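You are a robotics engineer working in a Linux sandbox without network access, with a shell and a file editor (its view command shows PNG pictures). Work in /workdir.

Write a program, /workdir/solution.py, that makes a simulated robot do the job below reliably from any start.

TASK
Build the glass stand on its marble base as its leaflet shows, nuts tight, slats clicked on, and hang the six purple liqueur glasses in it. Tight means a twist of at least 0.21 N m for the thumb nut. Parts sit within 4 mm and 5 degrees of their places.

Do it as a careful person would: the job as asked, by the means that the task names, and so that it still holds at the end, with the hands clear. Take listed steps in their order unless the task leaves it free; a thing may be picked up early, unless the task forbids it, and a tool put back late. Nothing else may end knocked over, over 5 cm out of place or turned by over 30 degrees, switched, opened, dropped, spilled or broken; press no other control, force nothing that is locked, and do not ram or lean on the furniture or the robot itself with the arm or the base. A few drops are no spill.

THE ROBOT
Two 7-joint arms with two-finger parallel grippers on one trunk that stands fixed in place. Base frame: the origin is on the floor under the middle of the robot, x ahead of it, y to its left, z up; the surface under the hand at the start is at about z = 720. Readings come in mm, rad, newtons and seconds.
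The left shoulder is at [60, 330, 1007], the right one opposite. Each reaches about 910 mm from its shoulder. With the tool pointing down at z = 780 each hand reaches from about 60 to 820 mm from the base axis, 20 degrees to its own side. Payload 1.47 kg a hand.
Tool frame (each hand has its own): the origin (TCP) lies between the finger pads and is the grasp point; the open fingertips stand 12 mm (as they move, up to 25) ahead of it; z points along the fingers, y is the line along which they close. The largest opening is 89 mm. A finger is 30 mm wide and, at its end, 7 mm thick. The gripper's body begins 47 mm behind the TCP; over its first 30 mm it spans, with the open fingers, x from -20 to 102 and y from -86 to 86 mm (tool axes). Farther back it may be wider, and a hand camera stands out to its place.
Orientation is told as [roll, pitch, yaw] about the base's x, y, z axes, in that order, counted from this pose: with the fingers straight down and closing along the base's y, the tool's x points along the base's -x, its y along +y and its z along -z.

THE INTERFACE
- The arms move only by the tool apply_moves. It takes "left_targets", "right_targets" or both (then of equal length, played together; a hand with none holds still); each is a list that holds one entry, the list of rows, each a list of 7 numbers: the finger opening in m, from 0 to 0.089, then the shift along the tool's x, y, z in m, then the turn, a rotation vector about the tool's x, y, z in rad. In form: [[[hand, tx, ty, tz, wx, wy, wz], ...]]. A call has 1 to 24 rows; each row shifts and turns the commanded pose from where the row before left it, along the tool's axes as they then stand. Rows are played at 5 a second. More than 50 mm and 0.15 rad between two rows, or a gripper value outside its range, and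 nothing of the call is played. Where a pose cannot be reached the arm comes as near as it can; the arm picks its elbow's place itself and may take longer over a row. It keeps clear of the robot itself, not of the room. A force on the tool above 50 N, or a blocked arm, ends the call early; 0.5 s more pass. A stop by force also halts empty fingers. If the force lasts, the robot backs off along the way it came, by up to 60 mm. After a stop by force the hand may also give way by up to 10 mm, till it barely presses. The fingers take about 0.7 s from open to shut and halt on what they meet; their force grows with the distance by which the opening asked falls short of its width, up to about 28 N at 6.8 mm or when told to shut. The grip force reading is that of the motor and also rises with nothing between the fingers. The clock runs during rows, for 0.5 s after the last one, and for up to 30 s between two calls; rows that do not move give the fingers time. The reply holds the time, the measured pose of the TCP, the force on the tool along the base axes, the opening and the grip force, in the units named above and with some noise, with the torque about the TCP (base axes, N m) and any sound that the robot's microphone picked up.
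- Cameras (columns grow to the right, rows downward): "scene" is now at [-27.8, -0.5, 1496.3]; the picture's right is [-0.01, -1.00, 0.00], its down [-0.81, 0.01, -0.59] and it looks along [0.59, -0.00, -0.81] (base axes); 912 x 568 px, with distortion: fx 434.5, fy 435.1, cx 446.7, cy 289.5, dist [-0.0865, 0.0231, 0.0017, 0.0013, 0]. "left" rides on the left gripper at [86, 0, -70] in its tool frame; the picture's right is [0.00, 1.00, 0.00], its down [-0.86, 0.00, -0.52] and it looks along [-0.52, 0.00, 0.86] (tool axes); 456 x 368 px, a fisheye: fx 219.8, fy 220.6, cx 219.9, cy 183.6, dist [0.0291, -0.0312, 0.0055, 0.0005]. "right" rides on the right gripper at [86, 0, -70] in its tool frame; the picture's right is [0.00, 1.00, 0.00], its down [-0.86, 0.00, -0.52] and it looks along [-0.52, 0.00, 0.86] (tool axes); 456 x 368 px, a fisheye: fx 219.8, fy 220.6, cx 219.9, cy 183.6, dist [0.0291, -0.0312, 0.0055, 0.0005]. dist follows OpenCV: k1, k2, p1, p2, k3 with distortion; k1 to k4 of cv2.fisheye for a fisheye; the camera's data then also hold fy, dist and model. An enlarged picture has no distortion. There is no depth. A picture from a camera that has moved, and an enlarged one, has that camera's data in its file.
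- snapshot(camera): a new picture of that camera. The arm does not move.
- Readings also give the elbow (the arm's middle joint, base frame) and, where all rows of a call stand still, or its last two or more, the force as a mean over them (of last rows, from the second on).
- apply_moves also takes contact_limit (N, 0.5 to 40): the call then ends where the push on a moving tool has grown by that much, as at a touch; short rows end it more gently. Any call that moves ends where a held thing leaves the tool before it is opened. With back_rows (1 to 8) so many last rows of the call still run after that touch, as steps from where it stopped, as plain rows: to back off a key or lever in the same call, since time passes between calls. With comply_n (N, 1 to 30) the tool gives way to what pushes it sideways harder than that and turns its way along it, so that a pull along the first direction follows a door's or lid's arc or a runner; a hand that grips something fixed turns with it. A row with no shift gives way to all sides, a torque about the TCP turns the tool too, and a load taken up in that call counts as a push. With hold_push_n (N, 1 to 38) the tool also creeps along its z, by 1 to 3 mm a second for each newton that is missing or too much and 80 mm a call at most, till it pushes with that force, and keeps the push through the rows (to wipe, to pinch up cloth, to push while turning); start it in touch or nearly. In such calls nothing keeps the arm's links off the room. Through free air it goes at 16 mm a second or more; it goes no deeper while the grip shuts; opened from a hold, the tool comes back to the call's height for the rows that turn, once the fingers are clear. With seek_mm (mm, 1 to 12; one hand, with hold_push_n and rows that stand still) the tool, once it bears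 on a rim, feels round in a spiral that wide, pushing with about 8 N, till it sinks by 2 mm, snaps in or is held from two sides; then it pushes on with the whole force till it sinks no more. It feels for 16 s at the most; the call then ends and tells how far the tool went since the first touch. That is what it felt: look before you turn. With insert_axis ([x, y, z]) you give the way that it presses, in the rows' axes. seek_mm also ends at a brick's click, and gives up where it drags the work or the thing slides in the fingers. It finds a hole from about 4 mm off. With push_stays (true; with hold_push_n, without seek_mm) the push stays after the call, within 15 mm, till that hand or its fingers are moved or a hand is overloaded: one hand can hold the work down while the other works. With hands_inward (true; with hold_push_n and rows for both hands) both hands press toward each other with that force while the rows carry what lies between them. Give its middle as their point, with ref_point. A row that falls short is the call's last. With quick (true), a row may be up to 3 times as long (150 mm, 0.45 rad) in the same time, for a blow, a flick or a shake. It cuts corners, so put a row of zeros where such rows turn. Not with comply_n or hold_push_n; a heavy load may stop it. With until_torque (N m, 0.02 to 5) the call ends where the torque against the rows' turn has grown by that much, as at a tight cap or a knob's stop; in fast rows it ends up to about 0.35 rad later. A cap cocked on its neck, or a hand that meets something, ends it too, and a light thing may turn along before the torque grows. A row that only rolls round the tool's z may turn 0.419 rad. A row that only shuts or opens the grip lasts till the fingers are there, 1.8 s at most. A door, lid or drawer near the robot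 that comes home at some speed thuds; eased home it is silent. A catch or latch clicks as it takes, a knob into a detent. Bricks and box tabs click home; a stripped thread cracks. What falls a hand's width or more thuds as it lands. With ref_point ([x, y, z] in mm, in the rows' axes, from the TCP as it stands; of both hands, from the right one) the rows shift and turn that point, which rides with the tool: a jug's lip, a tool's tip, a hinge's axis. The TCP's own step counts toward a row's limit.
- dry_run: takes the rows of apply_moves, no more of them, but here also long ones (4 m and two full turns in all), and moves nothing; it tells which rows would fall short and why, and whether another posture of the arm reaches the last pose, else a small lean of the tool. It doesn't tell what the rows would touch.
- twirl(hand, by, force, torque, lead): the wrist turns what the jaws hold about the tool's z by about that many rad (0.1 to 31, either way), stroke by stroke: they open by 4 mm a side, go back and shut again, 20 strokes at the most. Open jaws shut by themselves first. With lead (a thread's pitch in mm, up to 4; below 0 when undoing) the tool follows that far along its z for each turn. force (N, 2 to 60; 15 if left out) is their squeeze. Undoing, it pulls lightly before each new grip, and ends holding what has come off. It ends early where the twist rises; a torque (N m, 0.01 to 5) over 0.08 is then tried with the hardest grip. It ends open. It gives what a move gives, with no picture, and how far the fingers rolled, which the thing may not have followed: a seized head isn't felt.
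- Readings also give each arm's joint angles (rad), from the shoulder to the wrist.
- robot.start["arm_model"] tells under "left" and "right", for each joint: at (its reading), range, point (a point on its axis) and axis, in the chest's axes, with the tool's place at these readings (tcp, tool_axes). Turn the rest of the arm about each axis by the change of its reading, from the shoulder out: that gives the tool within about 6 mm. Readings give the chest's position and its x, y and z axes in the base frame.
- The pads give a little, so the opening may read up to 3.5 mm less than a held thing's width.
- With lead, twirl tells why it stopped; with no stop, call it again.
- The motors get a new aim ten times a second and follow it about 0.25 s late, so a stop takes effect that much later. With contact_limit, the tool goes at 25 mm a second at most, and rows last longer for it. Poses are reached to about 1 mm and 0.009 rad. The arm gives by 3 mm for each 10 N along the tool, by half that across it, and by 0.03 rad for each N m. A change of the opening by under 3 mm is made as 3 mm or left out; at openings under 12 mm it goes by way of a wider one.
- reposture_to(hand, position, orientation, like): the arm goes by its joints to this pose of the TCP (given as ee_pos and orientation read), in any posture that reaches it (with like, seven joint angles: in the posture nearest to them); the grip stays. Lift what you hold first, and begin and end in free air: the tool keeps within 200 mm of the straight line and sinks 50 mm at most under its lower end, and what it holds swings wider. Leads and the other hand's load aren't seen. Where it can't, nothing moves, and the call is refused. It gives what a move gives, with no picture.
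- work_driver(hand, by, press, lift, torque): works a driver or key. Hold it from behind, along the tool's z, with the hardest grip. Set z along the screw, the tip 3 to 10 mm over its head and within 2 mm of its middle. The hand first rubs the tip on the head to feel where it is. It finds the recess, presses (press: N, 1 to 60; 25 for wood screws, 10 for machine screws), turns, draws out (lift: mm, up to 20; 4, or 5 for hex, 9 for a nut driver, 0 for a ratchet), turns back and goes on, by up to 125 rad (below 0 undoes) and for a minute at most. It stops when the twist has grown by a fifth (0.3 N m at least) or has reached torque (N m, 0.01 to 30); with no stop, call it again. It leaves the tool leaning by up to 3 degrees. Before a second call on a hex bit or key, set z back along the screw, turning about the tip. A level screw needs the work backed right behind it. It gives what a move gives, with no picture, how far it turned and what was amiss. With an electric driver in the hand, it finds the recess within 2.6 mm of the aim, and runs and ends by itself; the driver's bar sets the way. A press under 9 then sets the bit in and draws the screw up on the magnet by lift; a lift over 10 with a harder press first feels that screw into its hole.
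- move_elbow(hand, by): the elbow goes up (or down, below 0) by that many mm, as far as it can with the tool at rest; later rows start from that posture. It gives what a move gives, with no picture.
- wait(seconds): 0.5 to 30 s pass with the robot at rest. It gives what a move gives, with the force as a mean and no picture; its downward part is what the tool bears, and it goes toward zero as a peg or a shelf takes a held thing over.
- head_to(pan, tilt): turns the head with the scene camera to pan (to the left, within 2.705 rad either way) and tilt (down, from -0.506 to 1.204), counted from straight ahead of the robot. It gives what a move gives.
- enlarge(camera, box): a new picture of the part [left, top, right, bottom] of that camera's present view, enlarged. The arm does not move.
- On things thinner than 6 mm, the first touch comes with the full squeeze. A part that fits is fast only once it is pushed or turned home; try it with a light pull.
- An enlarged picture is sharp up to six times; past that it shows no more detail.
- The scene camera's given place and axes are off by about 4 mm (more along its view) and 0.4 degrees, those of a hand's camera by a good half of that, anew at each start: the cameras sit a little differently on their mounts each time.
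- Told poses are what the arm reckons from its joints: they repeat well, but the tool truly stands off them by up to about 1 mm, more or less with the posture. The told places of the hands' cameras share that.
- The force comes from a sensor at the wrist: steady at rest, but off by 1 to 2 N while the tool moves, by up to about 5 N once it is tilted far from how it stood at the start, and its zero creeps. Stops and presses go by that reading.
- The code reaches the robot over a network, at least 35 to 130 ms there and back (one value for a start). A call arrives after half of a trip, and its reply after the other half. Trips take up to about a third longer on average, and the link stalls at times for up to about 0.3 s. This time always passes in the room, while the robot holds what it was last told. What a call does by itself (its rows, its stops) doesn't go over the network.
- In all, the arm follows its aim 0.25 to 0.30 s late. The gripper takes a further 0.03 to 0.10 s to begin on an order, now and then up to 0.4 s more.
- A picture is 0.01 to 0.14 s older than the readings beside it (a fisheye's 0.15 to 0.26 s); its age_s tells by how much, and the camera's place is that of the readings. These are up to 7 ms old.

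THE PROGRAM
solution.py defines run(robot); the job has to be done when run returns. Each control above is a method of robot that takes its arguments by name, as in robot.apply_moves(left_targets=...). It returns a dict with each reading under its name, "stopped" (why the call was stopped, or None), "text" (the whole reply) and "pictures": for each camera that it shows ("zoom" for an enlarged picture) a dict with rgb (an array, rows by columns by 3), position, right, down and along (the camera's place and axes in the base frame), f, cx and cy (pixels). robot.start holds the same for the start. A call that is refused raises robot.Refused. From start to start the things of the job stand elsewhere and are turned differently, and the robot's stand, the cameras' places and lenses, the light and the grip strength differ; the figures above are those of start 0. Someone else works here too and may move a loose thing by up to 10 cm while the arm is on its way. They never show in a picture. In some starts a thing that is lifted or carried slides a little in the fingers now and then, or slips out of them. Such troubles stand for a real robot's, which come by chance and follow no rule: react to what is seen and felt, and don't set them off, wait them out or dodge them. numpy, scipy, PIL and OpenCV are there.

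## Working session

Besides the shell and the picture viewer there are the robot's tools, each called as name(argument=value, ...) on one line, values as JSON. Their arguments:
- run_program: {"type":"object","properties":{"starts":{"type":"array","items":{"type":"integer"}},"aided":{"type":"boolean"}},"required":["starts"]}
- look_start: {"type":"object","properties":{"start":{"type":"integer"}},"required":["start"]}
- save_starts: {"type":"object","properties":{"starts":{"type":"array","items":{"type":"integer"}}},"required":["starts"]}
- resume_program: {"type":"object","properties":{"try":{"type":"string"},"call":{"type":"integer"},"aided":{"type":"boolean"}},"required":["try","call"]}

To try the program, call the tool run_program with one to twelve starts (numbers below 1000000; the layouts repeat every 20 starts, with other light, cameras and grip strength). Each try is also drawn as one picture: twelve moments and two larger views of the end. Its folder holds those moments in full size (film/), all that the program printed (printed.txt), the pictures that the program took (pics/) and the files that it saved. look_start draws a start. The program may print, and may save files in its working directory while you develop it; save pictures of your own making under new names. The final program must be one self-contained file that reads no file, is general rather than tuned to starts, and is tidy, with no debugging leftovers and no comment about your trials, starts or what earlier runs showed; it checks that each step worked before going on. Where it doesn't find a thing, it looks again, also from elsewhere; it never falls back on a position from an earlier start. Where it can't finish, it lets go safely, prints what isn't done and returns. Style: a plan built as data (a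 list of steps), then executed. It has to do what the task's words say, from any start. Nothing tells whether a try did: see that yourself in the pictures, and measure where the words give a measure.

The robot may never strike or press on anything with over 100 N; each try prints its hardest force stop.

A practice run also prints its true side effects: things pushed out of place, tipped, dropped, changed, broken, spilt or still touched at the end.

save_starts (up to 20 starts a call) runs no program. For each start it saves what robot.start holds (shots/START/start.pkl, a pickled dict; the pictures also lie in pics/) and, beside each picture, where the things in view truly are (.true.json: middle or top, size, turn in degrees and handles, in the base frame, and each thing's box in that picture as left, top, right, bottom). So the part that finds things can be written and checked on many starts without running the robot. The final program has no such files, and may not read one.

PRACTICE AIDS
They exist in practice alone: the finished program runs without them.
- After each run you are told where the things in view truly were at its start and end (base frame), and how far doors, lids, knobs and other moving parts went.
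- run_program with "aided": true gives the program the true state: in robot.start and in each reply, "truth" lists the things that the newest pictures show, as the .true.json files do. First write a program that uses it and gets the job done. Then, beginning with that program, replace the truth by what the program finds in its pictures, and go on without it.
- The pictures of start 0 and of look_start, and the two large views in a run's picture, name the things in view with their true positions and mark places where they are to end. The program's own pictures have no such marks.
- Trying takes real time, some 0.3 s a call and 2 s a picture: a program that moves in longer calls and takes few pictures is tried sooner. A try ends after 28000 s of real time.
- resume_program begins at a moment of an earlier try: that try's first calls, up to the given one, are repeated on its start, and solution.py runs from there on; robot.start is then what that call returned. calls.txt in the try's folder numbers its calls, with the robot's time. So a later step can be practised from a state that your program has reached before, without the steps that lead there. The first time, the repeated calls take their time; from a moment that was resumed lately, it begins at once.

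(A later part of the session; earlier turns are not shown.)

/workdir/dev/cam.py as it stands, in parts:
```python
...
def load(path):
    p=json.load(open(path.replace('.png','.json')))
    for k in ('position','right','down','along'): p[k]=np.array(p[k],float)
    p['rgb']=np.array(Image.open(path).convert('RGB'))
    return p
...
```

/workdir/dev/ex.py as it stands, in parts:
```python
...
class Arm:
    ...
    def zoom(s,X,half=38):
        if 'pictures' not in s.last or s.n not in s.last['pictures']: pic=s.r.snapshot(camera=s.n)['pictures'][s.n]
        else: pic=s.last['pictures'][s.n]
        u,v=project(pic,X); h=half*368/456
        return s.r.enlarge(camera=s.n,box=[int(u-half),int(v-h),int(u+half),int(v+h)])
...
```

View /workdir/view/a.png

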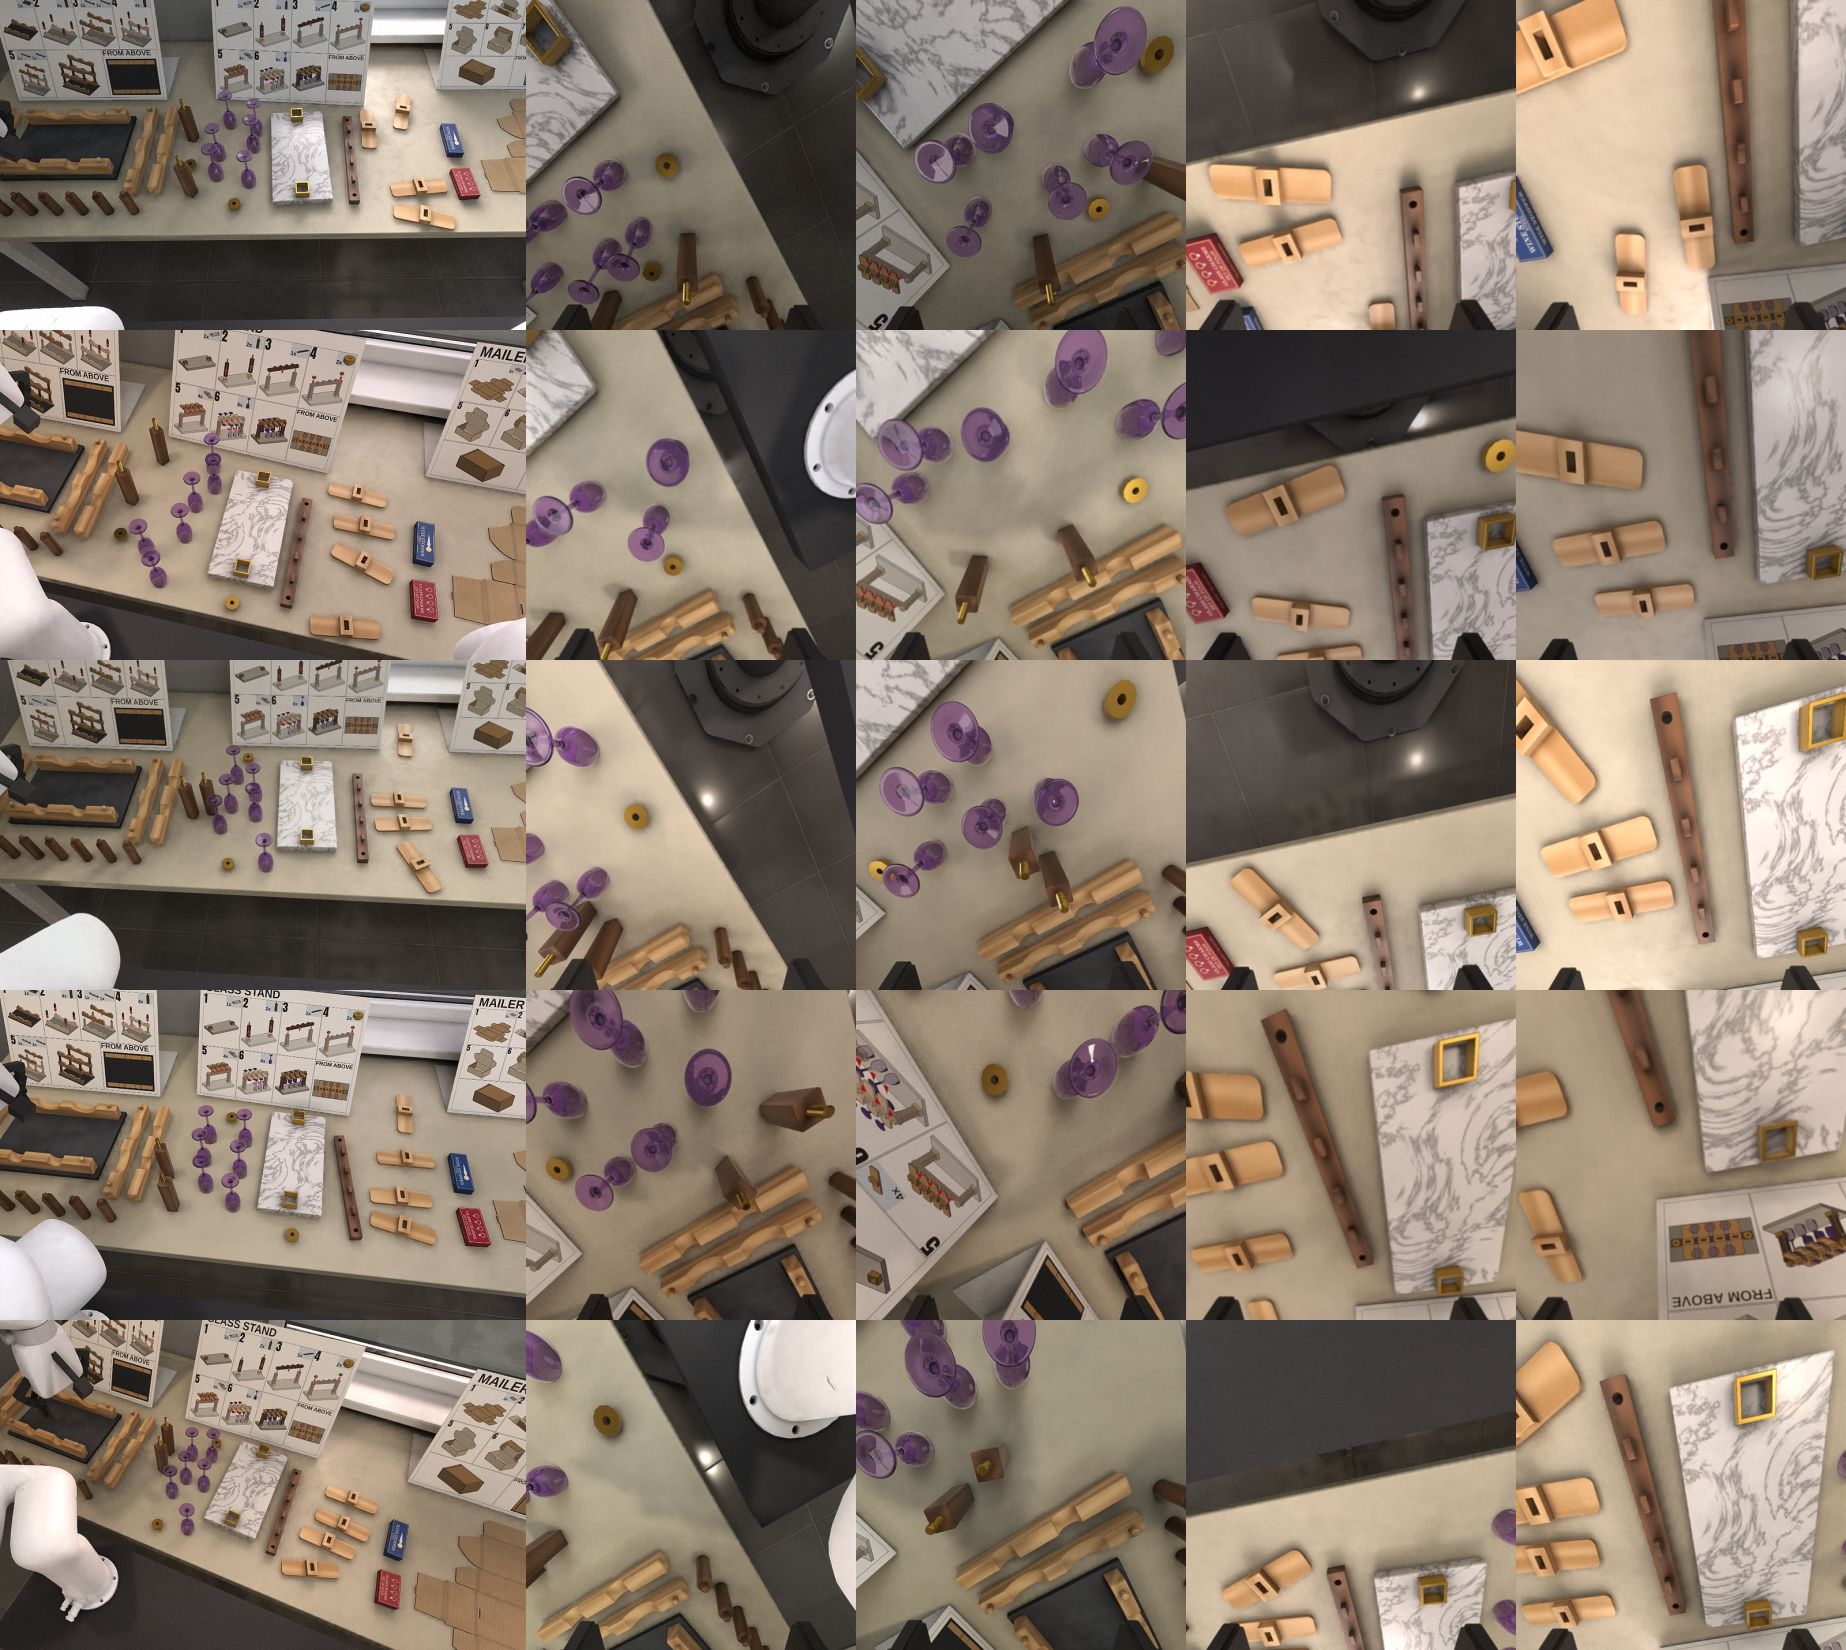

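```bash
cd /workdir/dev; cat > col.py <<'EOF'
from cam import *
import glob
np.set_printoptions(precision=2,suppress=True,linewidth=170)
tiles=[]
for s in range(20):
    f=sorted(glob.glob(f'../data/{s}/*zoom.png')); out=[]
    for k in (0,3,4,5,6):
        p=load(f[k]); im=cv2.GaussianBlur(p['rgb'].astype(np.float32),(0,0),1.2)+4
        c=np.stack([np.log(im[...,0]/im[...,1]),np.log(im[...,2]/im[...,1])],-1); ok=im.max(2)>40
        H=np.histogram2d(c[ok][:,1],c[ok][:,0],bins=(200,120),range=((-1.4,.6),(-.3,.9)))[0]
        m=ok&(c[...,1]<-.07)&(c[...,1]>-.4)&(c[...,0]<.22)&(im[...,1]>70)
        out.append(np.r_[np.median(c[m],0),np.median(im[m][:,1])/100])
        if s in (0,2,7,10,14,18):
            t=cv2.applyColorMap(np.clip(np.log1p(H)*36,0,255).astype(np.uint8),cv2.COLORMAP_TURBO)[...,::-1].copy()
            t[::20,::2]=255; t[::2,10::20]=255; t[140,:]=255; t[:,30]=255
            tiles.append(cv2.resize(t,(180,300),interpolation=0))
    print(s,*out)
Image.fromarray(np.vstack([np.hstack(tiles[i*10:i*10+10]) for i in range(3)])).save('../view/a.png')
EOF
python3 col.py
```

```text
0 [ 0.06 -0.12  1.31] [ 0.07 -0.14  1.16] [ 0.07 -0.14  1.08] [ 0.11 -0.14  1.82] [ 0.11 -0.15  1.97]
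1 [ 0.14 -0.17  1.42] [ 0.14 -0.23  1.22] [ 0.15 -0.23  1.05] [ 0.13 -0.18  1.79] [ 0.13 -0.18  1.8 ]
2 [ 0.11 -0.13  1.59] [ 0.07 -0.14  1.66] [ 0.07 -0.14  1.51] [ 0.09 -0.11  1.44] [ 0.09 -0.12  1.41]
3 [ 0.09 -0.12  1.68] [ 0.09 -0.13  1.71] [ 0.09 -0.14  1.48] [ 0.1  -0.13  1.74] [ 0.1  -0.13  1.66]
4 [ 0.08 -0.13  1.64] [ 0.09 -0.12  1.72] [ 0.09 -0.12  1.81] [ 0.11 -0.13  1.77] [ 0.11 -0.14  1.7 ]
5 [ 0.09 -0.13  1.6 ] [ 0.12 -0.16  1.65] [ 0.12 -0.16  1.5 ] [ 0.07 -0.11  1.71] [ 0.07 -0.12  1.52]
6 [ 0.03 -0.11  1.48] [ 0.02 -0.12  1.27] [ 0.02 -0.12  1.25] [ 0.1  -0.13  1.69] [ 0.1  -0.13  1.5 ]
7 [ 0.12 -0.13  1.42] [ 0.09 -0.11  1.46] [ 0.1  -0.12  1.21] [ 0.08 -0.09  2.06] [ 0.09 -0.1   1.71]
8 [ 0.11 -0.12  1.41] [ 0.1  -0.13  1.38] [ 0.1  -0.14  1.29] [ 0.08 -0.19  1.62] [ 0.11 -0.22  1.41]
9 [ 0.1  -0.17  1.49] [ 0.09 -0.18  1.49] [ 0.09 -0.18  1.46] [ 0.1  -0.18  1.62] [ 0.1  -0.19  1.47]
10 [ 0.08 -0.14  1.48] [ 0.1  -0.13  1.73] [ 0.1  -0.14  1.46] [ 0.1  -0.14  1.76] [ 0.1  -0.14  2.03]
11 [ 0.07 -0.14  1.69] [ 0.11 -0.17  1.51] [ 0.11 -0.18  1.55] [ 0.08 -0.14  1.71] [ 0.08 -0.14  1.56]
12 [ 0.06 -0.11  1.84] [ 0.07 -0.13  1.54] [ 0.08 -0.13  1.61] [ 0.1  -0.13  1.82] [ 0.1  -0.14  1.55]
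13 [ 0.07 -0.13  1.69] [ 0.07 -0.13  1.9 ] [ 0.07 -0.13  1.61] [ 0.1  -0.13  1.55] [ 0.1  -0.13  1.52]
14 [ 0.09 -0.14  1.57] [ 0.12 -0.17  1.32] [ 0.12 -0.17  1.3 ] [ 0.12 -0.18  1.54] [ 0.12 -0.17  1.57]
15 [ 0.04 -0.1   1.29] [ 0.06 -0.12  1.35] [ 0.07 -0.13  1.27] [ 0.09 -0.1   1.81] [ 0.09 -0.1   1.74]
16 [ 0.1  -0.14  1.5 ] [ 0.08 -0.12  1.62] [ 0.08 -0.13  1.49] [ 0.1  -0.11  1.74] [ 0.1  -0.12  1.53]
17 [ 0.06 -0.12  1.45] [ 0.04 -0.12  1.38] [ 0.04 -0.13  1.26] [ 0.03 -0.08  1.34] [ 0.03 -0.08  1.38]
18 [ 0.14 -0.19  1.61] [ 0.14 -0.19  1.37] [ 0.15 -0.19  1.38] [ 0.14 -0.16  1.89] [ 0.15 -0.17  1.64]
19 [ 0.12 -0.16  1.52] [ 0.06 -0.16  1.55] [ 0.06 -0.17  1.35] [ 0.1  -0.16  1.81] [ 0.1  -0.16  1.66]
```

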